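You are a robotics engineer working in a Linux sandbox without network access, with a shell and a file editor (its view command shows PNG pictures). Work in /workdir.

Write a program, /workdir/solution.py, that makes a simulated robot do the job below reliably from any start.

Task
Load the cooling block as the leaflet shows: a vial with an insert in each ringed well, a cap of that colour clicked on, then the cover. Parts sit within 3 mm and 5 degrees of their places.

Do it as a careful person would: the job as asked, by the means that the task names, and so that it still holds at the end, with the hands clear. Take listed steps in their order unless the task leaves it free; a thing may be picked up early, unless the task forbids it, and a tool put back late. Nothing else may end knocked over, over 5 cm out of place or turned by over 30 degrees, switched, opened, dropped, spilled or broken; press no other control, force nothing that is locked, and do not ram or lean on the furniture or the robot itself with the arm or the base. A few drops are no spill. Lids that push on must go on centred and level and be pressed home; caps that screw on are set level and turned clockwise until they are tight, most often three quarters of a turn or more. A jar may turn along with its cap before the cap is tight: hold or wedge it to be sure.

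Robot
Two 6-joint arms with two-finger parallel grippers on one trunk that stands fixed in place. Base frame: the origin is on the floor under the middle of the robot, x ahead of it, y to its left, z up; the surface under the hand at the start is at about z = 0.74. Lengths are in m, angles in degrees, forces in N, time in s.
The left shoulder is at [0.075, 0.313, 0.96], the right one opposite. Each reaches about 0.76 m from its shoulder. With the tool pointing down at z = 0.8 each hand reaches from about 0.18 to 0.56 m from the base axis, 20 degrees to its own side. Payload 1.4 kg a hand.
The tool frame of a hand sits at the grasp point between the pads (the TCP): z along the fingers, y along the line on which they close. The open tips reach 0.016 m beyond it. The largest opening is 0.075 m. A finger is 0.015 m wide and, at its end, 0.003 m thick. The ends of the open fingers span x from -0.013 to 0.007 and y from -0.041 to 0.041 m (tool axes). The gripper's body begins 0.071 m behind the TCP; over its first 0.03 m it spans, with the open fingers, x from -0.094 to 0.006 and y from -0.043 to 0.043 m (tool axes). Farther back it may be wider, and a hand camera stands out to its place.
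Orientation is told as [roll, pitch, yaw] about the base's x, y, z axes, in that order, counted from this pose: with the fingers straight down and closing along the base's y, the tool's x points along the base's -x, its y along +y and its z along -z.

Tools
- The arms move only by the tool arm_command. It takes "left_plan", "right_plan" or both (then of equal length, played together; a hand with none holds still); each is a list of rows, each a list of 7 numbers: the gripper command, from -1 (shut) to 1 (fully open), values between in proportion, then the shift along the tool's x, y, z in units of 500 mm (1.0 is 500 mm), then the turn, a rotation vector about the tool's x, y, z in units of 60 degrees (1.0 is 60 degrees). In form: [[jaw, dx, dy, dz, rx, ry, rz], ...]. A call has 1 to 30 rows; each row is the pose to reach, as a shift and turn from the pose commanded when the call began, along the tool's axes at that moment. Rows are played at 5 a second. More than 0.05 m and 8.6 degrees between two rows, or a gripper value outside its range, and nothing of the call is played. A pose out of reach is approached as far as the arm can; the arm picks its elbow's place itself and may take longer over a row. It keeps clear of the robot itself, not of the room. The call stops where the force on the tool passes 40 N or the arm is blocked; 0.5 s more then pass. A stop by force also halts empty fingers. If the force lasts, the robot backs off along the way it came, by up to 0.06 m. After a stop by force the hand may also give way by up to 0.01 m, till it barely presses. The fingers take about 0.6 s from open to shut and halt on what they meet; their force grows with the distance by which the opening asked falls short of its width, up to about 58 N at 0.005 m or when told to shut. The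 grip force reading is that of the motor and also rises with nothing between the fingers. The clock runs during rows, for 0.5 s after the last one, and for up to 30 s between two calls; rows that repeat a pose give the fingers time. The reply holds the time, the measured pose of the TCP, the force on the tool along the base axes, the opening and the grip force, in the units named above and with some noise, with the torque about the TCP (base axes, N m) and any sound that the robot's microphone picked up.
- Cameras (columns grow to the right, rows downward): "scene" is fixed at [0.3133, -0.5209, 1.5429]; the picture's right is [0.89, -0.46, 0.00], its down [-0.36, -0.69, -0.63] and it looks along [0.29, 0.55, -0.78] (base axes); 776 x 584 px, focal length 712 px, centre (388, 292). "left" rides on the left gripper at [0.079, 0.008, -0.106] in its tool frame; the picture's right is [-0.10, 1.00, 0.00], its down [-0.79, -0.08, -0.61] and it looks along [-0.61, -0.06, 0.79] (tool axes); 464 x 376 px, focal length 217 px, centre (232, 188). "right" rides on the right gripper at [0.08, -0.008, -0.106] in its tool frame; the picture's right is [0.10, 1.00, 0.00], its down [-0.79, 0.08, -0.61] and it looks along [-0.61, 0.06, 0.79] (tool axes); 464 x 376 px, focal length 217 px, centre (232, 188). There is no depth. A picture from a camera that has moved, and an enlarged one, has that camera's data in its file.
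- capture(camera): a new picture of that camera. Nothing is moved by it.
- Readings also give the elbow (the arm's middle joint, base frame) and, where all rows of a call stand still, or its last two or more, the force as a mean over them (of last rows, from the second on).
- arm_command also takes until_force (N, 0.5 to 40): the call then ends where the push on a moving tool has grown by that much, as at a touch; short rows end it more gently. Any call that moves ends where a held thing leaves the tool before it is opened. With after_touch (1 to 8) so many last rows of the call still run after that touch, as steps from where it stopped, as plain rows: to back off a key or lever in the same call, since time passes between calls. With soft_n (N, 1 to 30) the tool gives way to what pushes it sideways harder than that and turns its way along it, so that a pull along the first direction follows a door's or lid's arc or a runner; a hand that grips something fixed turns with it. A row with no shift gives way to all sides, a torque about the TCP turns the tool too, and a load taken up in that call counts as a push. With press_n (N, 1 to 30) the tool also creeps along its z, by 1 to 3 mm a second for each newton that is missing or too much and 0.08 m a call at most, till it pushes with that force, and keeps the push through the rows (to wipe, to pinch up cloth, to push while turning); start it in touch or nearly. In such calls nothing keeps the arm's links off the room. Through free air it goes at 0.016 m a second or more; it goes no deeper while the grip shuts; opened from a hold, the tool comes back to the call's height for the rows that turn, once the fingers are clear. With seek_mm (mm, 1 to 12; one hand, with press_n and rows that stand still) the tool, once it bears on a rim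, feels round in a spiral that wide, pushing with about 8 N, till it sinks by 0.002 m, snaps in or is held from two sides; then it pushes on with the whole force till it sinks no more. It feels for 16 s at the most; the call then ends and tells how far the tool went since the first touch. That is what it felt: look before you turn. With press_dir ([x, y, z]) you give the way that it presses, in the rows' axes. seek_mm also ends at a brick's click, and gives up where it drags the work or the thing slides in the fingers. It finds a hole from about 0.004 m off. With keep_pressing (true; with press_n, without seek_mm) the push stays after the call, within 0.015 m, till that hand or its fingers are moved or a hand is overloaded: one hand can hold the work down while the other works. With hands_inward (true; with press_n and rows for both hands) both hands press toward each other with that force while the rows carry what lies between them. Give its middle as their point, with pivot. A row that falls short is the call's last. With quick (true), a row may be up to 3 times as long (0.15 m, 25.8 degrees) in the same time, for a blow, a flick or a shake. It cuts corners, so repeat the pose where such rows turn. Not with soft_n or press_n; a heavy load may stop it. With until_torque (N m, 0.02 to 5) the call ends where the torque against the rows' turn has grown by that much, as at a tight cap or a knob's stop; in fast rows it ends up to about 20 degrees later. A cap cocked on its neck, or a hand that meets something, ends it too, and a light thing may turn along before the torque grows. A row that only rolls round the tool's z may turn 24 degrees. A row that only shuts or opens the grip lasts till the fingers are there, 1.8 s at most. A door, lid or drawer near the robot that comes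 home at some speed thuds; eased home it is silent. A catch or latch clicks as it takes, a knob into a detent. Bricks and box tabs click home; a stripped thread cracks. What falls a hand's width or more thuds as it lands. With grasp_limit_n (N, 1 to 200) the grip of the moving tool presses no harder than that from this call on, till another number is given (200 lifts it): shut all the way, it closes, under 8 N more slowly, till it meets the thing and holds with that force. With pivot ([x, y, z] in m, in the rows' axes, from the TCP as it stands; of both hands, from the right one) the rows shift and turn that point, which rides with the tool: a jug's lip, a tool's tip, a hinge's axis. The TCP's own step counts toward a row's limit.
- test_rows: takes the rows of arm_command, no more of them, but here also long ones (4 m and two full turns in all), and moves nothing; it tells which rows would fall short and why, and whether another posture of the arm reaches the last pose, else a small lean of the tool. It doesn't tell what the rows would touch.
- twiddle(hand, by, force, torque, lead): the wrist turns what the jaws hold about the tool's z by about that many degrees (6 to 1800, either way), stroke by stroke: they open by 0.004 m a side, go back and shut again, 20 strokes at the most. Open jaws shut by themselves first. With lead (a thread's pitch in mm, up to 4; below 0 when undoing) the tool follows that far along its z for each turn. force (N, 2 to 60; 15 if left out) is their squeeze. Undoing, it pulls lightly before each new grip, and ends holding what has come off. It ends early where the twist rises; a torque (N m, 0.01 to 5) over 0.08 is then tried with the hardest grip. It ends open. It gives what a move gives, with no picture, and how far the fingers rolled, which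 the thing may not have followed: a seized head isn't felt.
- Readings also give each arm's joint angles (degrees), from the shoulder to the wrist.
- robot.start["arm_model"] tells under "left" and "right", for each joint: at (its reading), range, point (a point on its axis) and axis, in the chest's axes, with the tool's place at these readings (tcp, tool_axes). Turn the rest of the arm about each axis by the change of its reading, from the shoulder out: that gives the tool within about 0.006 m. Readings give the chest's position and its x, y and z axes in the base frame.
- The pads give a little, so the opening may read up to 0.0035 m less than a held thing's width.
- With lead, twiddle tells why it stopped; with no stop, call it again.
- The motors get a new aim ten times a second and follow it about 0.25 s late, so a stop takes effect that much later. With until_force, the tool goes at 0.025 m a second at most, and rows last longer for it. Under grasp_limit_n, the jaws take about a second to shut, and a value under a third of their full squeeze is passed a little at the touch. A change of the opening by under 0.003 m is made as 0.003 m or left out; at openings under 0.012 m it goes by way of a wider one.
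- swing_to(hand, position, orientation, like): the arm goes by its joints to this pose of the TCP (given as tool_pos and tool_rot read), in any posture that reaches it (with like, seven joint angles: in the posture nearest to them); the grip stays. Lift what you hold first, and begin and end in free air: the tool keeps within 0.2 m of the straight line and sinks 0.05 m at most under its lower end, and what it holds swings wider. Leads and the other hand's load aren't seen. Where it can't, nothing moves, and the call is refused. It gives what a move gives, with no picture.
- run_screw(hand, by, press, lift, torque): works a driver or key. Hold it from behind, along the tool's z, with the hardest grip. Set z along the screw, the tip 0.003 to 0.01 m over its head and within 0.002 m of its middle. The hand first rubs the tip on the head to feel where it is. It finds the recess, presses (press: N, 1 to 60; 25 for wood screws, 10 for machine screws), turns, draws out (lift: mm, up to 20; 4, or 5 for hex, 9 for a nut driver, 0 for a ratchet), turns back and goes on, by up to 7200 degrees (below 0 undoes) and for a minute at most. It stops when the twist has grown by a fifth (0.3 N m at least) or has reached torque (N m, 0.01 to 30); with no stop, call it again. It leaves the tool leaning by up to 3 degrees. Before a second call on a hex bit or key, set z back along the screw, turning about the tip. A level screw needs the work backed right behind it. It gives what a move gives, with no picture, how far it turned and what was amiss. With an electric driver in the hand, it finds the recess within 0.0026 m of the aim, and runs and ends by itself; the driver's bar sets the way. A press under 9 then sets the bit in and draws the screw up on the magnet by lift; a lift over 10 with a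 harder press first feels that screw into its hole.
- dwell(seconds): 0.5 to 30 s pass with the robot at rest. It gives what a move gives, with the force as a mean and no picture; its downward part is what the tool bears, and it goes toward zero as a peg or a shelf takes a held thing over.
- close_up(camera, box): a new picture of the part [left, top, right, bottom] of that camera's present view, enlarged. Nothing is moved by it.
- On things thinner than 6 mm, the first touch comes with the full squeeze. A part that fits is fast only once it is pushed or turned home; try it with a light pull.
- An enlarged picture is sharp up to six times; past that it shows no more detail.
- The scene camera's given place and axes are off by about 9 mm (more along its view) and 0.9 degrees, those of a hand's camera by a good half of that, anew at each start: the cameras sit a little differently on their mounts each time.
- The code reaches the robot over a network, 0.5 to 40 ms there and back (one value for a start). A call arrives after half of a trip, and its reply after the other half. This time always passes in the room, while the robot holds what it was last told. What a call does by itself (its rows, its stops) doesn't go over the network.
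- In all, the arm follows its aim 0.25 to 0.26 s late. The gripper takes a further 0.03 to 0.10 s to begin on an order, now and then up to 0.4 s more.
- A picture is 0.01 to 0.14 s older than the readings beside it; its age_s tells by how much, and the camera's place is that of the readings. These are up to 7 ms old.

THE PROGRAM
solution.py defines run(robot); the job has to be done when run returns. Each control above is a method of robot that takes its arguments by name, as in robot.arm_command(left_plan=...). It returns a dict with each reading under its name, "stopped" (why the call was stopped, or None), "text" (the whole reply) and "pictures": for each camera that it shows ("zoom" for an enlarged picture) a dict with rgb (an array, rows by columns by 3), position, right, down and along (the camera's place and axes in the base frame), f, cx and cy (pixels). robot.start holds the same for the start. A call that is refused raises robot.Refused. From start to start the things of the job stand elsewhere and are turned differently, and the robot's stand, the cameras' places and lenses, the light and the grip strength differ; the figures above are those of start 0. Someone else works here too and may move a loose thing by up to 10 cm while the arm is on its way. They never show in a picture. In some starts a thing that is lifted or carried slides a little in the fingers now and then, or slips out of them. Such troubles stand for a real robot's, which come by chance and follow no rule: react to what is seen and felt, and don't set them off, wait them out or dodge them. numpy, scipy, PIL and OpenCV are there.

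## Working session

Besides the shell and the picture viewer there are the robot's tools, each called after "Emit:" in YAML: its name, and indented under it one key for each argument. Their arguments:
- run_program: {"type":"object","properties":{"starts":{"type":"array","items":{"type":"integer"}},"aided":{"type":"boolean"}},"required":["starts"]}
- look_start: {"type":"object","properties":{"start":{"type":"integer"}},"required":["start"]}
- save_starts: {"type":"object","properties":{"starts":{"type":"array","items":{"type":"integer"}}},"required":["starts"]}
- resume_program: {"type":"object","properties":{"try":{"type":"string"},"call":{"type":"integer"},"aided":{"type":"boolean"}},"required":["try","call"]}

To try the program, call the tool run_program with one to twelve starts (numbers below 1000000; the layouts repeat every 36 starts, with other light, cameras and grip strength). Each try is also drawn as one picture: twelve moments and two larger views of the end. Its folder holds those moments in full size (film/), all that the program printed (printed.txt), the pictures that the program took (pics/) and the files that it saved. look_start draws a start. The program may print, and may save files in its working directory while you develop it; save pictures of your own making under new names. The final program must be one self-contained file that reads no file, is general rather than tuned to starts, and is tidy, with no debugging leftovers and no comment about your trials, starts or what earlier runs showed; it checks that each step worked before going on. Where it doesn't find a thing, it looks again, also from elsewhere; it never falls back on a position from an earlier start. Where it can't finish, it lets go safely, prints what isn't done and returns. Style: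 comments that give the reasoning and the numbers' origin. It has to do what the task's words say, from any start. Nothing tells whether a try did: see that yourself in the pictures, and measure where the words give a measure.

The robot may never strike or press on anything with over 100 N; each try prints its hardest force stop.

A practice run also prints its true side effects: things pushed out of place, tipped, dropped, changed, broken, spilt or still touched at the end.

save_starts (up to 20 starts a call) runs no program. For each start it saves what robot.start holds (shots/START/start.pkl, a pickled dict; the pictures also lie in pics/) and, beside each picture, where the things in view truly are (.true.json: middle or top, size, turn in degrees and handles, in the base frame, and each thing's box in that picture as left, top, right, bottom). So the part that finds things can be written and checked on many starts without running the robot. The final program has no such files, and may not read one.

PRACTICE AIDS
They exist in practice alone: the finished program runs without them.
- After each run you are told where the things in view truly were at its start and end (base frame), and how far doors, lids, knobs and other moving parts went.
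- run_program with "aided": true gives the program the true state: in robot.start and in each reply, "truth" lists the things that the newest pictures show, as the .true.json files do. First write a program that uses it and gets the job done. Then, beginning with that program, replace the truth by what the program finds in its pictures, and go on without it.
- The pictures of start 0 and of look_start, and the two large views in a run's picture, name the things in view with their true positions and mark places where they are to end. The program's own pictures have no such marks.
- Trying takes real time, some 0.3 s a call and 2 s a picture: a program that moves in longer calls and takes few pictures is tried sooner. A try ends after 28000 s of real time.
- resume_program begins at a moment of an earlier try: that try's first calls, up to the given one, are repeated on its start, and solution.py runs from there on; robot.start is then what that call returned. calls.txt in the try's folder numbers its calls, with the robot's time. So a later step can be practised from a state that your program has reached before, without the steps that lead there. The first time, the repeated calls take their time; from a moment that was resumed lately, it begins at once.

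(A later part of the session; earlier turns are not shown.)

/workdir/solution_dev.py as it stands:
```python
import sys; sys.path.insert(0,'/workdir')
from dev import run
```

Emit:
run_program:
  starts: [1009,1011,1012,1013,1014,1018,1019,1027,1040,1043,1008,1021]

```text
start 1009: the program ran to its end; ended at 609 s after 445 calls; force stops 0; side effects: none; picture: runs/039_start1009/film.png
truly, at the start (base frame, m): amber vial middle [0.535, 0.239, 0.77], turned -91.0 degrees; vial insert middle [0.491, 0.24, 0.768], turned -91.0 degrees; amber vial middle [0.534, 0.194, 0.77], turned -91.0 degrees; vial insert middle [0.49, 0.195, 0.768], turned -91.0 degrees; amber vial middle [0.523, 0.103, 0.747], turned -10.0 degrees; vial insert middle [0.49, 0.15, 0.768], turned -91.0 degrees; clear block cover middle [0.496, -0.23, 0.783], turned -166.0 degrees; red snap cap middle [0.45, 0.151, 0.752], turned -91.0 degrees; yellow snap cap middle [0.451, 0.241, 0.752], turned -91.0 degrees; green snap cap middle [0.45, 0.196, 0.752], turned -91.0 degrees; vial cooling block middle [0.49, -0.01, 0.753], turned -90.0 degrees; cover board middle [0.498, -0.191, 0.744], turned -84.0 degrees; vial board middle [0.498, 0.195, 0.752], turned -91.0 degrees; vial set leaflet middle [0.706, -0.003, 0.873], turned -85.0 degrees
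truly, at the end (base frame, m): amber vial middle [0.5, 0.0, 0.77], turned -107.0 degrees; amber vial middle [0.46, -0.04, 0.77], turned -111.0 degrees; amber vial middle [0.46, 0.04, 0.77], turned 37.0 degrees; vial insert middle [0.501, 0.0, 0.771], turned -86.0 degrees; clear block cover middle [0.489, -0.011, 0.783], turned -90.0 degrees; red snap cap middle [0.46, 0.04, 0.79], turned -101.0 degrees; yellow snap cap middle [0.5, 0.0, 0.79], turned -116.0 degrees; green snap cap middle [0.46, -0.04, 0.79], turned -111.0 degrees; vial board middle [0.499, 0.195, 0.752], turned -91.0 degrees; cover board middle [0.498, -0.191, 0.744], turned -84.0 degrees; yellow duster middle [0.608, 0.396, 0.757], its own corners [[0.501, 0.466, 0.741], [0.505, 0.363, 0.741], [0.697, 0.387, 0.741], [0.648, 0.505, 0.741]], 33% lying open; vial cooling block middle [0.49, -0.01, 0.753], turned -90.0 degrees
the vial in the red well: it doesn't show in its place
The block is loaded and covered.

start 1011: the program ran to its end; ended at 74 s after 88 calls; force stops 0; side effects: none; picture: runs/039_start1011/film.png
truly, at the start (base frame, m): amber vial middle [0.546, 0.15, 0.77], turned 127.0 degrees; vial insert middle [0.482, 0.135, 0.768], turned -90.0 degrees; amber vial middle [0.526, 0.09, 0.77], turned -90.0 degrees; vial insert middle [0.482, 0.09, 0.768], turned -90.0 degrees; amber vial middle [0.547, 0.038, 0.77], turned -101.0 degrees; vial insert middle [0.482, 0.045, 0.768], turned -90.0 degrees; clear block cover middle [0.518, -0.344, 0.781], turned 125.0 degrees; red snap cap middle [0.432, 0.033, 0.752], turned 123.0 degrees; yellow snap cap middle [0.442, 0.135, 0.752], turned -90.0 degrees; green snap cap middle [0.442, 0.09, 0.752], turned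 -90.0 degrees; vial cooling block middle [0.49, -0.11, 0.753], turned -90.0 degrees; cover board middle [0.442, -0.326, 0.744], turned -67.0 degrees; vial board middle [0.49, 0.09, 0.752], turned -90.0 degrees; yellow duster middle [0.608, 0.296, 0.757], its own corners [[0.501, 0.366, 0.741], [0.505, 0.263, 0.741], [0.697, 0.287, 0.741], [0.648, 0.405, 0.741]], 33% lying open
truly, at the end (base frame, m): amber vial middle [0.546, 0.15, 0.77], turned 127.0 degrees; vial insert middle [0.482, 0.135, 0.768], turned -90.0 degrees; amber vial middle [0.526, 0.09, 0.77], turned -90.0 degrees; vial insert middle [0.482, 0.09, 0.768], turned -90.0 degrees; amber vial middle [0.547, 0.038, 0.77], turned -101.0 degrees; vial insert middle [0.482, 0.045, 0.768], turned -90.0 degrees; clear block cover middle [0.518, -0.344, 0.781], turned 125.0 degrees; red snap cap middle [0.432, 0.033, 0.752], turned 123.0 degrees; yellow snap cap middle [0.442, 0.135, 0.752], turned -90.0 degrees; green snap cap middle [0.442, 0.09, 0.752], turned -90.0 degrees; cover board middle [0.442, -0.326, 0.744], turned -67.0 degrees; vial cooling block middle [0.49, -0.11, 0.753], turned -90.0 degrees; yellow duster middle [0.608, 0.296, 0.757], its own corners [[0.501, 0.366, 0.741], [0.505, 0.263, 0.741], [0.697, 0.287, 0.741], [0.648, 0.405, 0.741]], 33% lying open; vial board middle [0.49, 0.09, 0.752], turned -90.0 degrees
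measuring: the left hand's true place couldn't be measured
measuring: the left hand's true place couldn't be measured
measuring: the left hand's true place couldn't be measured
Stopped: the block couldn't be measured. Not done: the vial in the yellow well; the vial in the green well; the vial in the red well; the insert in the yellow well; the insert in the green well; the insert in the red well; the yellow cap; the green cap; the red cap; the cover.

start 1012: the program ran to its end; ended at 558 s after 393 calls; force stops 0; side effects: none; picture: runs/039_start1012/film.png
truly, at the start (base frame, m): amber vial middle [0.526, 0.185, 0.77], turned -90.0 degrees; vial insert middle [0.482, 0.185, 0.768], turned -90.0 degrees; amber vial middle [0.526, 0.14, 0.77], turned -90.0 degrees; vial insert middle [0.482, 0.14, 0.768], turned -90.0 degrees; amber vial middle [0.535, 0.049, 0.747], turned 171.0 degrees; vial insert middle [0.482, 0.095, 0.768], turned -90.0 degrees; clear block cover middle [0.543, -0.281, 0.783], turned 160.0 degrees; red snap cap middle [0.442, 0.095, 0.752], turned -90.0 degrees; yellow snap cap middle [0.442, 0.185, 0.752], turned -90.0 degrees; green snap cap middle [0.433, 0.126, 0.752], turned -70.0 degrees; vial cooling block middle [0.49, -0.06, 0.753], turned -90.0 degrees; cover board middle [0.506, -0.244, 0.744], turned -92.0 degrees; vial board middle [0.49, 0.14, 0.752], turned -90.0 degrees; yellow duster middle [0.608, 0.346, 0.757], its own corners [[0.501, 0.416, 0.741], [0.505, 0.313, 0.741], [0.697, 0.337, 0.741], [0.648, 0.455, 0.741]], 33% lying open
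truly, at the end (base frame, m): amber vial middle [0.46, -0.09, 0.77], turned -114.0 degrees; vial insert middle [0.46, -0.01, 0.771], turned -107.0 degrees; amber vial middle [0.5, -0.05, 0.77], turned -108.0 degrees; vial insert middle [0.459, -0.09, 0.771], turned -120.0 degrees; amber vial middle [0.46, -0.01, 0.77], turned -125.0 degrees; vial insert middle [0.5, -0.05, 0.771], turned -103.0 degrees; clear block cover middle [0.49, -0.061, 0.783], turned -90.0 degrees; red snap cap middle [0.46, -0.01, 0.79], turned -94.0 degrees; yellow snap cap middle [0.5, -0.05, 0.79], turned -108.0 degrees; green snap cap middle [0.46, -0.09, 0.79], turned -84.0 degrees; cover board middle [0.506, -0.244, 0.744], turned -92.0 degrees; vial board middle [0.49, 0.14, 0.752], turned -90.0 degrees; yellow duster middle [0.608, 0.346, 0.757], its own corners [[0.501, 0.416, 0.741], [0.505, 0.313, 0.741], [0.697, 0.337, 0.741], [0.648, 0.455, 0.741]], 33% lying open; vial cooling block middle [0.49, -0.06, 0.753], turned -90.0 degrees
The block is loaded and covered.

start 1013: the program ran to its end; ended at 851 s after 596 calls; force stops 0; side effects: none; picture: runs/039_start1013/film.png
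truly, at the start (base frame, m): amber vial middle [0.509, 0.265, 0.747], turned 4.0 degrees; vial insert middle [0.482, 0.216, 0.768], turned -83.0 degrees; amber vial middle [0.53, 0.176, 0.77], turned -83.0 degrees; vial insert middle [0.487, 0.171, 0.768], turned -83.0 degrees; amber vial middle [0.536, 0.131, 0.77], turned -83.0 degrees; vial insert middle [0.492, 0.126, 0.768], turned -83.0 degrees; clear block cover middle [0.486, -0.254, 0.783], turned 114.0 degrees; red snap cap middle [0.452, 0.122, 0.752], turned -83.0 degrees; yellow snap cap middle [0.447, 0.227, 0.752], turned -88.0 degrees; green snap cap middle [0.447, 0.166, 0.752], turned -83.0 degrees; vial cooling block middle [0.49, -0.01, 0.753], turned -90.0 degrees; cover board middle [0.479, -0.184, 0.744], turned -98.0 degrees; vial board middle [0.495, 0.172, 0.752], turned -83.0 degrees
truly, at the end (base frame, m): amber vial middle [0.46, 0.04, 0.77], turned 152.0 degrees; amber vial middle [0.46, -0.04, 0.77], turned -101.0 degrees; amber vial middle [0.5, 0.0, 0.77], turned -90.0 degrees; vial insert middle [0.5, 0.0, 0.771], turned -79.0 degrees; clear block cover middle [0.49, -0.01, 0.783], turned 90.0 degrees; red snap cap middle [0.46, 0.04, 0.79], turned -87.0 degrees; yellow snap cap middle [0.5, 0.0, 0.79], turned -105.0 degrees; green snap cap middle [0.46, -0.04, 0.79], turned -74.0 degrees; cover board middle [0.479, -0.184, 0.744], turned -98.0 degrees; vial board middle [0.495, 0.172, 0.752], turned -83.0 degrees; yellow duster middle [0.608, 0.396, 0.757], its own corners [[0.501, 0.466, 0.741], [0.504, 0.364, 0.741], [0.697, 0.387, 0.741], [0.648, 0.505, 0.741]], 33% lying open; vial cooling block middle [0.49, -0.01, 0.753], turned -90.0 degrees
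the green cap: it isn't upright in the hand
the green cap: as it is held it can't be put in
the green cap: the left arm was stopped: stopped in row 10 (left hand): the held thing left the tool; the commanded pose is now the measured one
The block is loaded and covered.

start 1014: the program ran to its end; ended at 470 s after 359 calls; force stops 0; side effects: none; picture: runs/039_start1014/film.png
truly, at the start (base frame, m): amber vial middle [0.594, 0.292, 0.77], turned -48.0 degrees; vial insert middle [0.529, 0.278, 0.768], turned -95.0 degrees; amber vial middle [0.569, 0.23, 0.77], turned -95.0 degrees; vial insert middle [0.526, 0.234, 0.768], turned -95.0 degrees; amber vial middle [0.566, 0.185, 0.77], turned -95.0 degrees; vial insert middle [0.522, 0.189, 0.768], turned -95.0 degrees; clear block cover middle [0.523, -0.183, 0.783], turned -111.0 degrees; red snap cap middle [0.482, 0.192, 0.752], turned -95.0 degrees; yellow snap cap middle [0.496, 0.298, 0.752], turned 145.0 degrees; green snap cap middle [0.486, 0.237, 0.752], turned -95.0 degrees; vial board middle [0.534, 0.233, 0.752], turned -95.0 degrees; vial cooling block middle [0.54, 0.04, 0.753], turned -90.0 degrees; cover board middle [0.505, -0.165, 0.744], turned -66.0 degrees; yellow duster middle [0.658, 0.446, 0.757], its own corners [[0.551, 0.516, 0.741], [0.555, 0.413, 0.741], [0.747, 0.437, 0.741], [0.698, 0.555, 0.741]], 33% lying open
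truly, at the end (base frame, m): amber vial middle [0.51, 0.09, 0.77], turned -58.0 degrees; vial insert middle [0.51, 0.089, 0.771], turned -120.0 degrees; amber vial middle [0.55, 0.05, 0.77], turned -109.0 degrees; vial insert middle [0.51, 0.01, 0.771], turned -131.0 degrees; amber vial middle [0.51, 0.01, 0.77], turned -107.0 degrees; vial insert middle [0.551, 0.049, 0.771], turned -98.0 degrees; clear block cover middle [0.541, 0.04, 0.783], turned -90.0 degrees; red snap cap middle [0.51, 0.09, 0.79], turned -101.0 degrees; yellow snap cap middle [0.55, 0.05, 0.79], turned 115.0 degrees; green snap cap middle [0.51, 0.01, 0.79], turned -113.0 degrees; vial board middle [0.534, 0.232, 0.752], turned -95.0 degrees; cover board middle [0.505, -0.165, 0.744], turned -66.0 degrees; yellow duster middle [0.658, 0.446, 0.757], its own corners [[0.551, 0.516, 0.741], [0.555, 0.413, 0.741], [0.747, 0.437, 0.741], [0.698, 0.555, 0.741]], 33% lying open; vial cooling block middle [0.54, 0.04, 0.753], turned -90.0 degrees
The block is loaded and covered.

start 1018: the program ran to its end; ended at 674 s after 481 calls; force stops 0; side effects: none; picture: runs/039_start1018/film.png
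truly, at the start (base frame, m): amber vial middle [0.567, 0.191, 0.77], turned -93.0 degrees; vial insert middle [0.523, 0.194, 0.768], turned -93.0 degrees; amber vial middle [0.586, 0.121, 0.77], turned 164.0 degrees; vial insert middle [0.52, 0.149, 0.768], turned -93.0 degrees; amber vial middle [0.548, 0.056, 0.747], turned 4.0 degrees; vial insert middle [0.518, 0.104, 0.768], turned -93.0 degrees; clear block cover middle [0.481, -0.244, 0.783], turned -170.0 degrees; red snap cap middle [0.493, 0.12, 0.752], turned 86.0 degrees; yellow snap cap middle [0.483, 0.196, 0.752], turned -93.0 degrees; green snap cap middle [0.48, 0.151, 0.752], turned -93.0 degrees; vial cooling block middle [0.54, -0.06, 0.753], turned -90.0 degrees; cover board middle [0.543, -0.239, 0.744], turned -98.0 degrees; vial board middle [0.528, 0.149, 0.752], turned -93.0 degrees
truly, at the end (base frame, m): amber vial middle [0.51, -0.09, 0.77], turned -117.0 degrees; amber vial middle [0.55, -0.05, 0.77], turned 161.0 degrees; vial insert middle [0.51, -0.09, 0.771], turned -114.0 degrees; amber vial middle [0.51, -0.011, 0.77], turned 89.0 degrees; vial insert middle [0.55, -0.05, 0.771], turned -104.0 degrees; clear block cover middle [0.539, -0.061, 0.783], turned -90.0 degrees; red snap cap middle [0.51, -0.011, 0.79], turned 70.0 degrees; yellow snap cap middle [0.55, -0.05, 0.79], turned -108.0 degrees; green snap cap middle [0.51, -0.09, 0.79], turned -111.0 degrees; cover board middle [0.543, -0.239, 0.744], turned -98.0 degrees; vial board middle [0.529, 0.148, 0.752], turned -94.0 degrees; yellow duster middle [0.658, 0.346, 0.757], its own corners [[0.551, 0.416, 0.741], [0.555, 0.313, 0.741], [0.747, 0.337, 0.741], [0.698, 0.455, 0.741]], 33% lying open; vial cooling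 block middle [0.54, -0.06, 0.753], turned -90.0 degrees
The block is loaded and covered.

start 1019: the program ran to its end; ended at 501 s after 376 calls; force stops 0; side effects: none; picture: runs/039_start1019/film.png
truly, at the start (base frame, m): amber vial middle [0.53, 0.14, 0.77], turned -87.0 degrees; vial insert middle [0.486, 0.138, 0.768], turned -87.0 degrees; amber vial middle [0.513, 0.092, 0.77], turned 92.0 degrees; vial insert middle [0.489, 0.093, 0.768], turned -87.0 degrees; amber vial middle [0.515, 0.051, 0.77], turned -90.0 degrees; vial insert middle [0.492, 0.048, 0.768], turned -87.0 degrees; clear block cover middle [0.527, -0.278, 0.782], turned -107.0 degrees; red snap cap middle [0.452, 0.046, 0.752], turned -87.0 degrees; yellow snap cap middle [0.446, 0.135, 0.752], turned -87.0 degrees; green snap cap middle [0.449, 0.091, 0.752], turned -87.0 degrees; vial cooling block middle [0.49, -0.11, 0.753], turned -90.0 degrees; vial board middle [0.497, 0.093, 0.752], turned -87.0 degrees; cover board middle [0.479, -0.316, 0.744], turned -82.0 degrees; yellow duster middle [0.608, 0.296, 0.757], its own corners [[0.501, 0.366, 0.741], [0.505, 0.263, 0.741], [0.697, 0.287, 0.741], [0.648, 0.405, 0.741]], 33% lying open
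truly, at the end (base frame, m): amber vial middle [0.5, -0.101, 0.77], turned -109.0 degrees; vial insert middle [0.46, -0.06, 0.771], turned -107.0 degrees; amber vial middle [0.46, -0.141, 0.77], turned 63.0 degrees; vial insert middle [0.461, -0.141, 0.771], turned -87.0 degrees; amber vial middle [0.46, -0.06, 0.77], turned -120.0 degrees; vial insert middle [0.501, -0.101, 0.771], turned -95.0 degrees; clear block cover middle [0.491, -0.11, 0.783], turned -90.0 degrees; red snap cap middle [0.46, -0.06, 0.79], turned -90.0 degrees; yellow snap cap middle [0.5, -0.101, 0.79], turned -107.0 degrees; green snap cap middle [0.46, -0.141, 0.79], turned -101.0 degrees; cover board middle [0.479, -0.316, 0.744], turned -82.0 degrees; yellow duster middle [0.608, 0.296, 0.757], its own corners [[0.501, 0.366, 0.741], [0.505, 0.263, 0.741], [0.697, 0.287, 0.741], [0.648, 0.405, 0.741]], 33% lying open; vial cooling block middle [0.49, -0.11, 0.753], turned -90.0 degrees; vial board middle [0.497, 0.094, 0.752], turned -87.0 degrees; vial set leaflet middle [0.74, -0.125, 0.873], turned -94.0 degrees
The block is loaded and covered.

start 1027: the program ran to its end; ended at 807 s after 580 calls; force stops 0; side effects: none; picture: runs/039_start1027/film.png
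truly, at the start (base frame, m): amber vial middle [0.576, 0.185, 0.77], turned -90.0 degrees; vial insert middle [0.532, 0.185, 0.768], turned -90.0 degrees; amber vial middle [0.576, 0.14, 0.77], turned -90.0 degrees; vial insert middle [0.532, 0.14, 0.768], turned -90.0 degrees; amber vial middle [0.563, 0.049, 0.747], turned -8.0 degrees; vial insert middle [0.532, 0.095, 0.768], turned -90.0 degrees; clear block cover middle [0.535, -0.324, 0.781], turned -87.0 degrees; red snap cap middle [0.492, 0.095, 0.752], turned -90.0 degrees; yellow snap cap middle [0.502, 0.189, 0.752], turned 127.0 degrees; green snap cap middle [0.502, 0.155, 0.752], turned -173.0 degrees; vial cooling block middle [0.54, -0.06, 0.753], turned -90.0 degrees; cover board middle [0.482, -0.28, 0.744], turned -86.0 degrees; vial board middle [0.54, 0.14, 0.752], turned -90.0 degrees
truly, at the end (base frame, m): amber vial middle [0.51, -0.09, 0.77], turned -107.0 degrees; amber vial middle [0.55, -0.051, 0.77], turned -103.0 degrees; vial insert middle [0.51, -0.09, 0.771], turned -119.0 degrees; amber vial middle [0.51, -0.01, 0.77], turned 43.0 degrees; vial insert middle [0.55, -0.051, 0.771], turned -94.0 degrees; clear block cover middle [0.541, -0.06, 0.783], turned -90.0 degrees; red snap cap middle [0.51, -0.01, 0.79], turned -98.0 degrees; yellow snap cap middle [0.55, -0.051, 0.79], turned 106.0 degrees; green snap cap middle [0.51, -0.09, 0.79], turned 163.0 degrees; cover board middle [0.482, -0.28, 0.744], turned -86.0 degrees; vial board middle [0.539, 0.139, 0.752], turned -90.0 degrees; yellow duster middle [0.658, 0.346, 0.757], its own corners [[0.551, 0.416, 0.741], [0.555, 0.313, 0.741], [0.747, 0.337, 0.741], [0.698, 0.455, 0.741]], 33% lying open; vial cooling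 block middle [0.54, -0.06, 0.753], turned -90.0 degrees
the vial in the red well: it doesn't go in
the vial in the red well: as it is held it can't be put in
The block is loaded and covered.

start 1040: the program ran to its end; ended at 636 s after 448 calls; force stops 0; side effects: none; picture: runs/039_start1040/film.png
truly, at the start (base frame, m): amber vial middle [0.523, 0.236, 0.77], turned -91.0 degrees; vial insert middle [0.479, 0.237, 0.768], turned -91.0 degrees; amber vial middle [0.522, 0.191, 0.77], turned -91.0 degrees; vial insert middle [0.478, 0.192, 0.768], turned -91.0 degrees; amber vial middle [0.51, 0.1, 0.747], turned 9.0 degrees; vial insert middle [0.477, 0.147, 0.768], turned -91.0 degrees; clear block cover middle [0.501, -0.263, 0.782], turned 73.0 degrees; red snap cap middle [0.437, 0.148, 0.752], turned -91.0 degrees; yellow snap cap middle [0.439, 0.238, 0.752], turned -91.0 degrees; green snap cap middle [0.438, 0.193, 0.752], turned -91.0 degrees; vial board middle [0.486, 0.192, 0.752], turned -91.0 degrees; vial cooling block middle [0.49, -0.01, 0.753], turned -90.0 degrees; yellow duster middle [0.608, 0.396, 0.757], its own corners [[0.501, 0.466, 0.741], [0.505, 0.363, 0.741], [0.697, 0.387, 0.741], [0.648, 0.505, 0.741]], 33% lying open; cover board middle [0.48, -0.228, 0.744], turned -101.0 degrees
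truly, at the end (base frame, m): amber vial middle [0.46, -0.04, 0.77], turned -118.0 degrees; vial insert middle [0.46, 0.04, 0.771], turned -105.0 degrees; amber vial middle [0.5, 0.0, 0.77], turned -106.0 degrees; vial insert middle [0.501, 0.0, 0.771], turned -99.0 degrees; amber vial middle [0.46, 0.039, 0.77], turned 83.0 degrees; clear block cover middle [0.49, -0.011, 0.783], turned 90.0 degrees; red snap cap middle [0.46, 0.039, 0.79], turned -100.0 degrees; yellow snap cap middle [0.5, 0.0, 0.79], turned -107.0 degrees; green snap cap middle [0.46, -0.04, 0.79], turned -110.0 degrees; cover board middle [0.48, -0.228, 0.744], turned -101.0 degrees; vial board middle [0.486, 0.192, 0.752], turned -91.0 degrees; yellow duster middle [0.608, 0.396, 0.757], its own corners [[0.501, 0.466, 0.741], [0.505, 0.363, 0.741], [0.697, 0.387, 0.741], [0.648, 0.505, 0.741]], 33% lying open; vial cooling block middle [0.49, -0.01, 0.753], turned -90.0 degrees
the vial in the red well: the left arm was stopped: stopped in row 7 (left hand): the held thing left the tool; the commanded pose is now the measured one
The block is loaded and covered.

start 1043: the program ran to its end; ended at 620 s after 446 calls; force stops 0; side effects: none; picture: runs/039_start1043/film.png
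truly, at the start (base frame, m): amber vial middle [0.437, 0.211, 0.77], turned -52.0 degrees; vial insert middle [0.483, 0.226, 0.768], turned -86.0 degrees; amber vial middle [0.53, 0.184, 0.77], turned -86.0 degrees; vial insert middle [0.486, 0.181, 0.768], turned -86.0 degrees; amber vial middle [0.533, 0.139, 0.77], turned -86.0 degrees; vial insert middle [0.489, 0.136, 0.768], turned -86.0 degrees; clear block cover middle [0.482, -0.28, 0.783], turned 82.0 degrees; red snap cap middle [0.449, 0.133, 0.752], turned -86.0 degrees; yellow snap cap middle [0.438, 0.255, 0.748], turned -177.0 degrees; green snap cap middle [0.446, 0.178, 0.752], turned -86.0 degrees; vial board middle [0.494, 0.181, 0.752], turned -86.0 degrees; vial cooling block middle [0.49, -0.01, 0.753], turned -90.0 degrees; cover board middle [0.481, -0.229, 0.744], turned -120.0 degrees; yellow duster middle [0.608, 0.396, 0.757], its own corners [[0.501, 0.466, 0.741], [0.505, 0.363, 0.741], [0.697, 0.387, 0.741], [0.648, 0.505, 0.741]], 33% lying open
truly, at the end (base frame, m): amber vial middle [0.5, 0.0, 0.77], turned -71.0 degrees; vial insert middle [0.46, 0.04, 0.771], turned -106.0 degrees; amber vial middle [0.46, -0.04, 0.77], turned -105.0 degrees; vial insert middle [0.46, -0.04, 0.771], turned -111.0 degrees; amber vial middle [0.46, 0.04, 0.77], turned -97.0 degrees; vial insert middle [0.5, 0.0, 0.771], turned -99.0 degrees; clear block cover middle [0.49, -0.011, 0.783], turned 90.0 degrees; red snap cap middle [0.46, 0.04, 0.79], turned -98.0 degrees; yellow snap cap middle [0.5, 0.0, 0.79], turned 8.0 degrees; green snap cap middle [0.46, -0.04, 0.79], turned -109.0 degrees; cover board middle [0.481, -0.229, 0.744], turned -120.0 degrees; vial board middle [0.495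, 0.181, 0.752], turned -86.0 degrees; yellow duster middle [0.608, 0.396, 0.757], its own corners [[0.501, 0.466, 0.741], [0.505, 0.363, 0.741], [0.697, 0.387, 0.741], [0.648, 0.505, 0.741]], 33% lying open; vial cooling block middle [0.49, -0.01, 0.753], turned -90.0 degrees; vial set leaflet middle [0.739, -0.116, 0.873], turned -78.0 degrees
the yellow cap: it isn't where it was
The block is loaded and covered.

start 1008: the program ran to its end; ended at 548 s after 409 calls; force stops 0; side effects: none; picture: runs/039_start1008/film.png
truly, at the start (base frame, m): amber vial middle [0.581, 0.2, 0.77], turned -91.0 degrees; vial insert middle [0.537, 0.2, 0.768], turned -91.0 degrees; amber vial middle [0.581, 0.155, 0.77], turned -91.0 degrees; vial insert middle [0.537, 0.155, 0.768], turned -91.0 degrees; amber vial middle [0.56, 0.124, 0.77], turned 93.0 degrees; vial insert middle [0.536, 0.11, 0.768], turned -91.0 degrees; clear block cover middle [0.538, -0.216, 0.781], turned 4.0 degrees; red snap cap middle [0.503, 0.091, 0.752], turned 25.0 degrees; yellow snap cap middle [0.497, 0.201, 0.752], turned -91.0 degrees; green snap cap middle [0.497, 0.156, 0.752], turned -91.0 degrees; vial cooling block middle [0.54, -0.06, 0.753], turned -90.0 degrees; cover board middle [0.482, -0.276, 0.744], turned -95.0 degrees; vial board middle [0.545, 0.155, 0.752], turned -91.0 degrees
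truly, at the end (base frame, m): amber vial middle [0.51, -0.09, 0.77], turned -113.0 degrees; vial insert middle [0.509, -0.089, 0.771], turned -128.0 degrees; amber vial middle [0.55, -0.05, 0.77], turned -103.0 degrees; vial insert middle [0.551, -0.05, 0.771], turned -108.0 degrees; amber vial middle [0.51, -0.01, 0.77], turned 64.0 degrees; vial insert middle [0.511, -0.01, 0.771], turned -92.0 degrees; clear block cover middle [0.54, -0.061, 0.783], turned 90.0 degrees; red snap cap middle [0.51, -0.01, 0.79], turned 19.0 degrees; yellow snap cap middle [0.55, -0.05, 0.79], turned -109.0 degrees; green snap cap middle [0.51, -0.09, 0.79], turned -110.0 degrees; cover board middle [0.482, -0.276, 0.744], turned -95.0 degrees; vial board middle [0.544, 0.155, 0.752], turned -91.0 degrees; yellow duster middle [0.658, 0.346, 0.757], its own corners [[0.551, 0.416, 0.741], [0.555, 0.313, 0.741], [0.747, 0.337, 0.741], [0.698, 0.455, 0.741]], 33% lying open; vial cooling block middle [0.54, -0.06, 0.753], turned -90.0 degrees
The block is loaded and covered.

start 1021: the program ran to its end; ended at 506 s after 392 calls; force stops 0; side effects: none; picture: runs/039_start1021/film.png
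truly, at the start (base frame, m): amber vial middle [0.546, 0.157, 0.77], turned 169.0 degrees; vial insert middle [0.482, 0.138, 0.768], turned -87.0 degrees; amber vial middle [0.528, 0.095, 0.77], turned -87.0 degrees; vial insert middle [0.484, 0.093, 0.768], turned -87.0 degrees; amber vial middle [0.455, 0.024, 0.77], turned -33.0 degrees; vial insert middle [0.487, 0.048, 0.768], turned -87.0 degrees; clear block cover middle [0.456, -0.289, 0.783], turned -116.0 degrees; red snap cap middle [0.457, 0.059, 0.752], turned 119.0 degrees; yellow snap cap middle [0.442, 0.136, 0.752], turned -87.0 degrees; green snap cap middle [0.549, 0.125, 0.752], turned -95.0 degrees; vial cooling block middle [0.49, -0.11, 0.753], turned -90.0 degrees; cover board middle [0.462, -0.322, 0.744], turned -86.0 degrees; vial board middle [0.492, 0.093, 0.752], turned -87.0 degrees; vial set leaflet middle [0.718, -0.14, 0.873], turned -96.0 degrees; yellow duster middle [0.608, 0.296, 0.757], its own corners [[0.501, 0.366, 0.741], [0.505, 0.263, 0.741], [0.697, 0.287, 0.741], [0.648, 0.405, 0.741]], 33% lying open
truly, at the end (base frame, m): amber vial middle [0.46, -0.06, 0.77], turned 144.0 degrees; vial insert middle [0.46, -0.06, 0.771], turned -91.0 degrees; amber vial middle [0.5, -0.1, 0.77], turned -108.0 degrees; vial insert middle [0.46, -0.14, 0.771], turned -115.0 degrees; amber vial middle [0.46, -0.14, 0.77], turned -40.0 degrees; vial insert middle [0.5, -0.1, 0.771], turned -96.0 degrees; clear block cover middle [0.491, -0.111, 0.783], turned -90.0 degrees; red snap cap middle [0.46, -0.06, 0.79], turned 96.0 degrees; yellow snap cap middle [0.5, -0.1, 0.79], turned -99.0 degrees; green snap cap middle [0.46, -0.14, 0.79], turned -144.0 degrees; cover board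 middle [0.462, -0.322, 0.744], turned -86.0 degrees; yellow duster middle [0.608, 0.296, 0.757], its own corners [[0.501, 0.366, 0.741], [0.505, 0.263, 0.741], [0.697, 0.287, 0.741], [0.648, 0.405, 0.741]], 33% lying open; vial cooling block middle [0.49, -0.11, 0.753], turned -90.0 degrees; vial board middle [0.493, 0.093, 0.752], turned -87.0 degrees; vial set leaflet middle [0.718, -0.14, 0.873], turned -96.0 degrees
The block is loaded and covered.
```

```bash
cd /workdir; ls runs/039_start1011 runs/039_start1011/pics | head -40; head -32 runs/039_start1011/calls.txt | cut -c1-100; cat src/e_hand.py
```

```text
runs/039_start1011:
calls.txt
film
film.png
pics
printed.txt
solution.py

runs/039_start1011/pics:
000_left.json
000_left.png
000_right.json
000_right.png
000_scene.json
000_scene.png
006_zoom.json
006_zoom.png
007_zoom.json
007_zoom.png
010_zoom.json
010_zoom.png
014_zoom.json
014_zoom.png
015_zoom.json
015_zoom.png
018_zoom.json
018_zoom.png
019_zoom.json
019_zoom.png
023_zoom.json
023_zoom.png
027_zoom.json
027_zoom.png
028_zoom.json
028_zoom.png
032_zoom.json
032_zoom.png
038_zoom.json
038_zoom.png
039_zoom.json
1 1.2 s swing_to
2 2.7 s dwell
3 4.1 s swing_to
4 5.6 s dwell
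5 5.6 s close_up
6 5.7 s close_up
7 6.7 s swing_to
8 8.2 s dwell
9 8.2 s close_up
10 9.2 s swing_to
11 10.7 s dwell
12 10.7 s close_up
13 10.8 s close_up
14 11.8 s swing_to
15 13.3 s dwell
16 13.4 s close_up
17 13.5 s close_up
18 14.9 s swing_to
19 16.4 s dwell
20 16.4 s close_up
21 17.9 s arm_command
22 18.9 s swing_to
23 20.5 s dwell
24 20.5 s close_up
25 20.6 s close_up
26 21.8 s swing_to
27 23.3 s dwell
28 23.3 s close_up
29 24.2 s swing_to
30 25.7 s dwell
31 26.6 s swing_to
32 28.1 s dwell

# ---------------------------------------------------------------- the hand's shape

# A finger in the tool's axes, measured from the side, in mm: at each z its front and back
# edge, and its thickness at the front and at the back.
FINGER = np.array([[16, 5.5, -6.5, 3.1, 3.1], [14.5, 5.8, -8.5, 3.2, 3.2], [-14, 7.5, -35, 7, 5],
                   [-30, 8.5, -62, 13, 8], [-49, 9.2, -94, 25, 14], [-71, 10, -94, 38, 30]]) * MM


def finger_section(row, width, side):
    z, front, back, thick_front, thick_back = row
    corners = np.array([[front, 0, z], [back, 0, z], [back, thick_back, z], [front, thick_front, z]])
    return (corners + [0, width / 2, 0]) * [1, side, 1]


def box_corners(low, high):
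    return np.array([[x, y, z] for x in (low[0], high[0]) for y in (low[1], high[1]) for z in (low[2], high[2])])


def hand_bodies(width):
    """Convex pieces that make up the hand at this opening."""
    pieces = [np.r_[finger_section(a, width, side), finger_section(b, width, side)]
              for side in (-1, 1) for a, b in zip(FINGER, FINGER[1:])]
    return pieces + [box_corners([-0.094, -0.055, -0.101], [0.01, 0.055, -0.069])]


def hand_points(width):
    """Points on the hand's lower edges: what would touch first from above."""
    points = []
    for side in (-1, 1):
        sections = [finger_section(row, width, side) for row in FINGER]
        points += [along_line(sections[0][a], sections[0][b], 3 * MM) for a, b in ((0, 1), (3, 2))]
        for low, high in zip(sections, sections[1:]):
            spacing = 4 * MM if high[0, 2] > -0.04 else 8 * MM
            points += [low] + [along_line(a, b, spacing) for a, b in zip(low, high)]
            points.append(along_line((low[0] + low[3]) / 2, (high[0] + high[3]) / 2, spacing))
    for x, z in ((-0.094, -0.071), (-0.094, -0.101), (0.01, -0.071)):
        points.append(along_line(np.array([x, -0.055, z]), np.array([x, 0.055, z]), 9 * MM))
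    g = np.linspace(-17, 17, 4) * MM  # the camera's housing, on its stalk
    points.append(np.array([0.084, 0, -0.112]) + np.stack(np.meshgrid(g, 1.4 * g, g[[0, -1]]), -1).reshape(-1, 3))
    return np.concatenate(points)


class Fingers:
    """The outline of the fingers' ends, as their own camera sees it."""

    # From and to (mm; y counts from the pad's face) and the outward side: the tip, the pad's
    # end, the pad's back edge, and the outer front edge.
    EDGES = np.array([[[5.5, 0.1, 16], [5.5, 3.1, 16], [1, 0, 1]],
                      [[5.5, 0.1, 16], [-6.5, 0.1, 14.9], [0, -1, 0]],
                      [[-8.5, 0.1, 12.9], [-27.7, 0.1, -14], [0, -1, 0]],
                      [[5.8, 3.1, 15], [7, 5.8, -4], [0, 1, 0]]]) * MM

    def __init__(self, width):
        gap = np.array([[0, width / 2, 0], [0, width / 2, 0], [0, 0, 0]])
        self.edges = [(edge + gap) * [1, side, 1] for side in (-1, 1) for edge in self.EDGES]

    def outline(self, T, view):
        return straight_edges(T, self.edges, 0.6 * MM)

    @staticmethod
    def looks(colour):
        return np.clip((0.2 - colour.max(-1)) / 0.08, 0, 1)
```

```bash
cd /workdir && cp solution_dev.py solution.py
```

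```text
(no output)
```

Emit:
run_program:
  starts: [1011,1009,1013,1027,1040,1043]
  aided: true

```text
start 1011: the program ran to its end; ended at 73 s after 88 calls; force stops 0; side effects: none; picture: runs/040_start1011/film.png
truly, at the start (base frame, m): amber vial middle [0.546, 0.15, 0.77], turned 127.0 degrees; vial insert middle [0.482, 0.135, 0.768], turned -90.0 degrees; amber vial middle [0.526, 0.09, 0.77], turned -90.0 degrees; vial insert middle [0.482, 0.09, 0.768], turned -90.0 degrees; amber vial middle [0.547, 0.038, 0.77], turned -101.0 degrees; vial insert middle [0.482, 0.045, 0.768], turned -90.0 degrees; clear block cover middle [0.518, -0.344, 0.781], turned 125.0 degrees; red snap cap middle [0.432, 0.033, 0.752], turned 123.0 degrees; yellow snap cap middle [0.442, 0.135, 0.752], turned -90.0 degrees; green snap cap middle [0.442, 0.09, 0.752], turned -90.0 degrees; vial cooling block middle [0.49, -0.11, 0.753], turned -90.0 degrees; cover board middle [0.442, -0.326, 0.744], turned -67.0 degrees; vial board middle [0.49, 0.09, 0.752], turned -90.0 degrees; yellow duster middle [0.608, 0.296, 0.757], its own corners [[0.501, 0.366, 0.741], [0.505, 0.263, 0.741], [0.697, 0.287, 0.741], [0.648, 0.405, 0.741]], 33% lying open
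truly, at the end (base frame, m): amber vial middle [0.546, 0.15, 0.77], turned 127.0 degrees; vial insert middle [0.482, 0.135, 0.768], turned -90.0 degrees; amber vial middle [0.526, 0.09, 0.77], turned -90.0 degrees; vial insert middle [0.482, 0.09, 0.768], turned -90.0 degrees; amber vial middle [0.547, 0.038, 0.77], turned -101.0 degrees; vial insert middle [0.482, 0.045, 0.768], turned -90.0 degrees; clear block cover middle [0.518, -0.344, 0.781], turned 125.0 degrees; red snap cap middle [0.432, 0.033, 0.752], turned 123.0 degrees; yellow snap cap middle [0.442, 0.135, 0.752], turned -90.0 degrees; green snap cap middle [0.442, 0.09, 0.752], turned -90.0 degrees; cover board middle [0.442, -0.326, 0.744], turned -67.0 degrees; vial cooling block middle [0.49, -0.11, 0.753], turned -90.0 degrees; yellow duster middle [0.608, 0.296, 0.757], its own corners [[0.501, 0.366, 0.741], [0.505, 0.263, 0.741], [0.697, 0.287, 0.741], [0.648, 0.405, 0.741]], 33% lying open; vial board middle [0.49, 0.09, 0.752], turned -90.0 degrees
measuring: the left hand's true place couldn't be measured
measuring: the left hand's true place couldn't be measured
measuring: the left hand's true place couldn't be measured
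Traceback (most recent call last):
  File "/workdir/dev.py", line 39, in run
    job=core.Job(r); job.prepare(); k0=0
                     ~~~~~~~~~~~^^
  File "/workdir/core.py", line 2375, in prepare
    raise Trouble("the block couldn't be measured")
core.Trouble: the block couldn't be measured

start 1009: the program ran to its end; ended at 881 s after 632 calls; force stops 0; side effects: none; picture: runs/040_start1009/film.png
truly, at the start (base frame, m): amber vial middle [0.535, 0.239, 0.77], turned -91.0 degrees; vial insert middle [0.491, 0.24, 0.768], turned -91.0 degrees; amber vial middle [0.534, 0.194, 0.77], turned -91.0 degrees; vial insert middle [0.49, 0.195, 0.768], turned -91.0 degrees; amber vial middle [0.523, 0.103, 0.747], turned -10.0 degrees; vial insert middle [0.49, 0.15, 0.768], turned -91.0 degrees; clear block cover middle [0.496, -0.23, 0.783], turned -166.0 degrees; red snap cap middle [0.45, 0.151, 0.752], turned -91.0 degrees; yellow snap cap middle [0.451, 0.241, 0.752], turned -91.0 degrees; green snap cap middle [0.45, 0.196, 0.752], turned -91.0 degrees; vial cooling block middle [0.49, -0.01, 0.753], turned -90.0 degrees; cover board middle [0.498, -0.191, 0.744], turned -84.0 degrees; vial board middle [0.498, 0.195, 0.752], turned -91.0 degrees; vial set leaflet middle [0.706, -0.003, 0.873], turned -85.0 degrees
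truly, at the end (base frame, m): amber vial middle [0.46, -0.041, 0.77], turned -119.0 degrees; amber vial middle [0.5, 0.0, 0.77], turned -107.0 degrees; amber vial middle [0.461, 0.04, 0.77], turned 10.0 degrees; vial insert middle [0.5, 0.001, 0.771], turned -102.0 degrees; clear block cover middle [0.49, -0.01, 0.783], turned -90.0 degrees; red snap cap middle [0.461, 0.04, 0.79], turned -101.0 degrees; yellow snap cap middle [0.5, 0.0, 0.79], turned -89.0 degrees; green snap cap middle [0.46, -0.041, 0.79], turned -110.0 degrees; vial board middle [0.498, 0.195, 0.752], turned -91.0 degrees; cover board middle [0.498, -0.191, 0.744], turned -84.0 degrees; yellow duster middle [0.608, 0.396, 0.757], its own corners [[0.501, 0.466, 0.741], [0.505, 0.363, 0.741], [0.697, 0.387, 0.741], [0.648, 0.505, 0.741]], 33% lying open; vial cooling block middle [0.49, -0.01, 0.753], turned -90.0 degrees
the vial in the red well: it isn't where it was
the vial in the red well: it doesn't go in
done 628 496

start 1013: the program ran to its end; ended at 565 s after 434 calls; force stops 0; side effects: none; picture: runs/040_start1013/film.png
truly, at the start (base frame, m): amber vial middle [0.509, 0.265, 0.747], turned 4.0 degrees; vial insert middle [0.482, 0.216, 0.768], turned -83.0 degrees; amber vial middle [0.53, 0.176, 0.77], turned -83.0 degrees; vial insert middle [0.487, 0.171, 0.768], turned -83.0 degrees; amber vial middle [0.536, 0.131, 0.77], turned -83.0 degrees; vial insert middle [0.492, 0.126, 0.768], turned -83.0 degrees; clear block cover middle [0.486, -0.254, 0.783], turned 114.0 degrees; red snap cap middle [0.452, 0.122, 0.752], turned -83.0 degrees; yellow snap cap middle [0.447, 0.227, 0.752], turned -88.0 degrees; green snap cap middle [0.447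, 0.166, 0.752], turned -83.0 degrees; vial cooling block middle [0.49, -0.01, 0.753], turned -90.0 degrees; cover board middle [0.479, -0.184, 0.744], turned -98.0 degrees; vial board middle [0.495, 0.172, 0.752], turned -83.0 degrees
truly, at the end (base frame, m): amber vial middle [0.46, 0.04, 0.77], turned 148.0 degrees; amber vial middle [0.5, 0.0, 0.77], turned -99.0 degrees; amber vial middle [0.46, -0.04, 0.77], turned -102.0 degrees; vial insert middle [0.5, 0.0, 0.771], turned -95.0 degrees; clear block cover middle [0.49, -0.011, 0.783], turned 90.0 degrees; red snap cap middle [0.46, 0.04, 0.79], turned -87.0 degrees; yellow snap cap middle [0.5, 0.0, 0.79], turned -104.0 degrees; green snap cap middle [0.46, -0.04, 0.79], turned -121.0 degrees; cover board middle [0.479, -0.184, 0.744], turned -98.0 degrees; vial board middle [0.495, 0.172, 0.752], turned -83.0 degrees; yellow duster middle [0.608, 0.396, 0.757], its own corners [[0.501, 0.466, 0.741], [0.504, 0.364, 0.741], [0.697, 0.387, 0.741], [0.648, 0.505, 0.741]], 33% lying open; vial cooling block middle [0.49, -0.01, 0.753], turned -90.0 degrees
done 430 332

start 1027: the program ran to its end; ended at 623 s after 433 calls; force stops 0; side effects: none; picture: runs/040_start1027/film.png
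truly, at the start (base frame, m): amber vial middle [0.576, 0.185, 0.77], turned -90.0 degrees; vial insert middle [0.532, 0.185, 0.768], turned -90.0 degrees; amber vial middle [0.576, 0.14, 0.77], turned -90.0 degrees; vial insert middle [0.532, 0.14, 0.768], turned -90.0 degrees; amber vial middle [0.563, 0.049, 0.747], turned -8.0 degrees; vial insert middle [0.532, 0.095, 0.768], turned -90.0 degrees; clear block cover middle [0.535, -0.324, 0.781], turned -87.0 degrees; red snap cap middle [0.492, 0.095, 0.752], turned -90.0 degrees; yellow snap cap middle [0.502, 0.189, 0.752], turned 127.0 degrees; green snap cap middle [0.502, 0.155, 0.752], turned -173.0 degrees; vial cooling block middle [0.54, -0.06, 0.753], turned -90.0 degrees; cover board middle [0.482, -0.28, 0.744], turned -86.0 degrees; vial board middle [0.54, 0.14, 0.752], turned -90.0 degrees
truly, at the end (base frame, m): amber vial middle [0.51, -0.09, 0.77], turned -108.0 degrees; amber vial middle [0.55, -0.051, 0.77], turned -105.0 degrees; vial insert middle [0.51, -0.01, 0.771], turned -101.0 degrees; amber vial middle [0.51, -0.01, 0.77], turned -18.0 degrees; vial insert middle [0.55, -0.051, 0.771], turned -96.0 degrees; clear block cover middle [0.54, -0.061, 0.783], turned -90.0 degrees; red snap cap middle [0.51, -0.01, 0.79], turned -96.0 degrees; yellow snap cap middle [0.55, -0.051, 0.79], turned 106.0 degrees; green snap cap middle [0.51, -0.09, 0.79], turned 166.0 degrees; cover board middle [0.482, -0.28, 0.744], turned -86.0 degrees; vial board middle [0.54, 0.14, 0.752], turned -90.0 degrees; yellow duster middle [0.658, 0.346, 0.757], its own corners [[0.551, 0.416, 0.741], [0.555, 0.313, 0.741], [0.747, 0.337, 0.741], [0.698, 0.455, 0.741]], 33% lying open; vial cooling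 block middle [0.54, -0.06, 0.753], turned -90.0 degrees
done 428 366

start 1040: the program ran to its end; ended at 605 s after 433 calls; force stops 0; side effects: none; picture: runs/040_start1040/film.png
truly, at the start (base frame, m): amber vial middle [0.523, 0.236, 0.77], turned -91.0 degrees; vial insert middle [0.479, 0.237, 0.768], turned -91.0 degrees; amber vial middle [0.522, 0.191, 0.77], turned -91.0 degrees; vial insert middle [0.478, 0.192, 0.768], turned -91.0 degrees; amber vial middle [0.51, 0.1, 0.747], turned 9.0 degrees; vial insert middle [0.477, 0.147, 0.768], turned -91.0 degrees; clear block cover middle [0.501, -0.263, 0.782], turned 73.0 degrees; red snap cap middle [0.437, 0.148, 0.752], turned -91.0 degrees; yellow snap cap middle [0.439, 0.238, 0.752], turned -91.0 degrees; green snap cap middle [0.438, 0.193, 0.752], turned -91.0 degrees; vial board middle [0.486, 0.192, 0.752], turned -91.0 degrees; vial cooling block middle [0.49, -0.01, 0.753], turned -90.0 degrees; yellow duster middle [0.608, 0.396, 0.757], its own corners [[0.501, 0.466, 0.741], [0.505, 0.363, 0.741], [0.697, 0.387, 0.741], [0.648, 0.505, 0.741]], 33% lying open; cover board middle [0.48, -0.228, 0.744], turned -101.0 degrees
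truly, at the end (base frame, m): amber vial middle [0.46, -0.041, 0.77], turned -118.0 degrees; vial insert middle [0.46, -0.041, 0.771], turned -109.0 degrees; amber vial middle [0.5, 0.0, 0.77], turned -108.0 degrees; vial insert middle [0.501, 0.0, 0.771], turned -90.0 degrees; amber vial middle [0.46, 0.04, 0.77], turned 33.0 degrees; clear block cover middle [0.491, -0.011, 0.783], turned 90.0 degrees; red snap cap middle [0.46, 0.04, 0.79], turned -96.0 degrees; yellow snap cap middle [0.5, 0.0, 0.79], turned -108.0 degrees; green snap cap middle [0.46, -0.041, 0.79], turned -116.0 degrees; cover board middle [0.48, -0.228, 0.744], turned -101.0 degrees; vial board middle [0.486, 0.192, 0.752], turned -91.0 degrees; yellow duster middle [0.608, 0.396, 0.757], its own corners [[0.501, 0.466, 0.741], [0.505, 0.363, 0.741], [0.697, 0.387, 0.741], [0.648, 0.505, 0.741]], 33% lying open; vial cooling block middle [0.49, -0.01, 0.753], turned -90.0 degrees
done 429 344

start 1043: the program ran to its end; ended at 556 s after 419 calls; force stops 0; side effects: none; picture: runs/040_start1043/film.png
truly, at the start (base frame, m): amber vial middle [0.437, 0.211, 0.77], turned -52.0 degrees; vial insert middle [0.483, 0.226, 0.768], turned -86.0 degrees; amber vial middle [0.53, 0.184, 0.77], turned -86.0 degrees; vial insert middle [0.486, 0.181, 0.768], turned -86.0 degrees; amber vial middle [0.533, 0.139, 0.77], turned -86.0 degrees; vial insert middle [0.489, 0.136, 0.768], turned -86.0 degrees; clear block cover middle [0.482, -0.28, 0.783], turned 82.0 degrees; red snap cap middle [0.449, 0.133, 0.752], turned -86.0 degrees; yellow snap cap middle [0.438, 0.255, 0.748], turned -177.0 degrees; green snap cap middle [0.446, 0.178, 0.752], turned -86.0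 degrees; vial board middle [0.494, 0.181, 0.752], turned -86.0 degrees; vial cooling block middle [0.49, -0.01, 0.753], turned -90.0 degrees; cover board middle [0.481, -0.229, 0.744], turned -120.0 degrees; yellow duster middle [0.608, 0.396, 0.757], its own corners [[0.501, 0.466, 0.741], [0.505, 0.363, 0.741], [0.697, 0.387, 0.741], [0.648, 0.505, 0.741]], 33% lying open
truly, at the end (base frame, m): amber vial middle [0.5, -0.001, 0.77], turned -67.0 degrees; vial insert middle [0.46, -0.04, 0.771], turned -108.0 degrees; amber vial middle [0.46, -0.04, 0.77], turned -106.0 degrees; vial insert middle [0.46, 0.04, 0.771], turned -99.0 degrees; amber vial middle [0.46, 0.04, 0.77], turned -96.0 degrees; vial insert middle [0.5, -0.001, 0.771], turned -98.0 degrees; clear block cover middle [0.49, -0.011, 0.783], turned 90.0 degrees; red snap cap middle [0.46, 0.04, 0.79], turned -95.0 degrees; yellow snap cap middle [0.5, -0.001, 0.79], turned -53.0 degrees; green snap cap middle [0.46, -0.04, 0.79], turned -108.0 degrees; cover board middle [0.481, -0.229, 0.744], turned -120.0 degrees; vial board middle [0.494, 0.181, 0.752], turned -86.0 degrees; yellow duster middle [0.608, 0.396, 0.757], its own corners [[0.501, 0.466, 0.741], [0.505, 0.363, 0.741], [0.697, 0.387, 0.741], [0.648, 0.505, 0.741]], 33% lying open; vial cooling block middle [0.49, -0.01, 0.753], turned -90.0 degrees; vial set leaflet middle [0.739, -0.116, 0.873], turned -78.0 degrees
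done 415 314
```

```bash
cd /workdir && grep "fingers\|no sighting" runs/040_start1011/log.txt | cut -c1-120; grep -h "fingers" runs/03[2-8]_*/log.txt runs/040_*/log.txt | awk '{print $4}' | sort -n | head -40 | tr '\n' ' '; ls runs/040_start1011/fits | head -20
```

```text
[13] fingers left 0.528 [ 5.23 -1.25 -4.7   0.    0.    7.06]
[17] fingers left 0.567 [ 6.   -1.67 -6.38  0.    0.    3.1 ]
[25] fingers left 0.567 [ 5.96 -1.71 -6.45  0.    0.    1.35]
[41] fingers left 0.551 [ 5.79 -1.52 -5.8   0.    0.    5.65]
[45] fingers left 0.547 [ 6.02 -1.63 -6.28  0.    0.    5.35]
[53] fingers left 0.586 [ 1.42  0.52  2.51  0.    0.   14.13]
[69] fingers left 0.525 [ 5.05 -1.16 -4.32  0.    0.    7.49]
[73] fingers left 0.54 [ 5.81 -1.56 -5.97  0.    0.    4.24]
[81] fingers left 0.59 [ 4.66 -0.92 -3.45  0.    0.   11.23]
vial 0.525 0.528 0.54 0.547 0.551 0.567 0.567 0.586 0.59 0.861 0.878 0.883 0.887 0.901 0.903 0.904 0.904 0.905 0.905 0.907 0.912 0.914 0.914 0.914 0.914 0.923 0.926 0.928 0.932 0.933 0.937 0.937 0.937 0.938 0.941 0.941 0.941 0.941 0.943 0013_001.jpg
0017_002.jpg
0025_003.jpg
0041_004.jpg
0045_005.jpg
0053_006.jpg
0069_007.jpg
0073_008.jpg
0081_009.jpg
```

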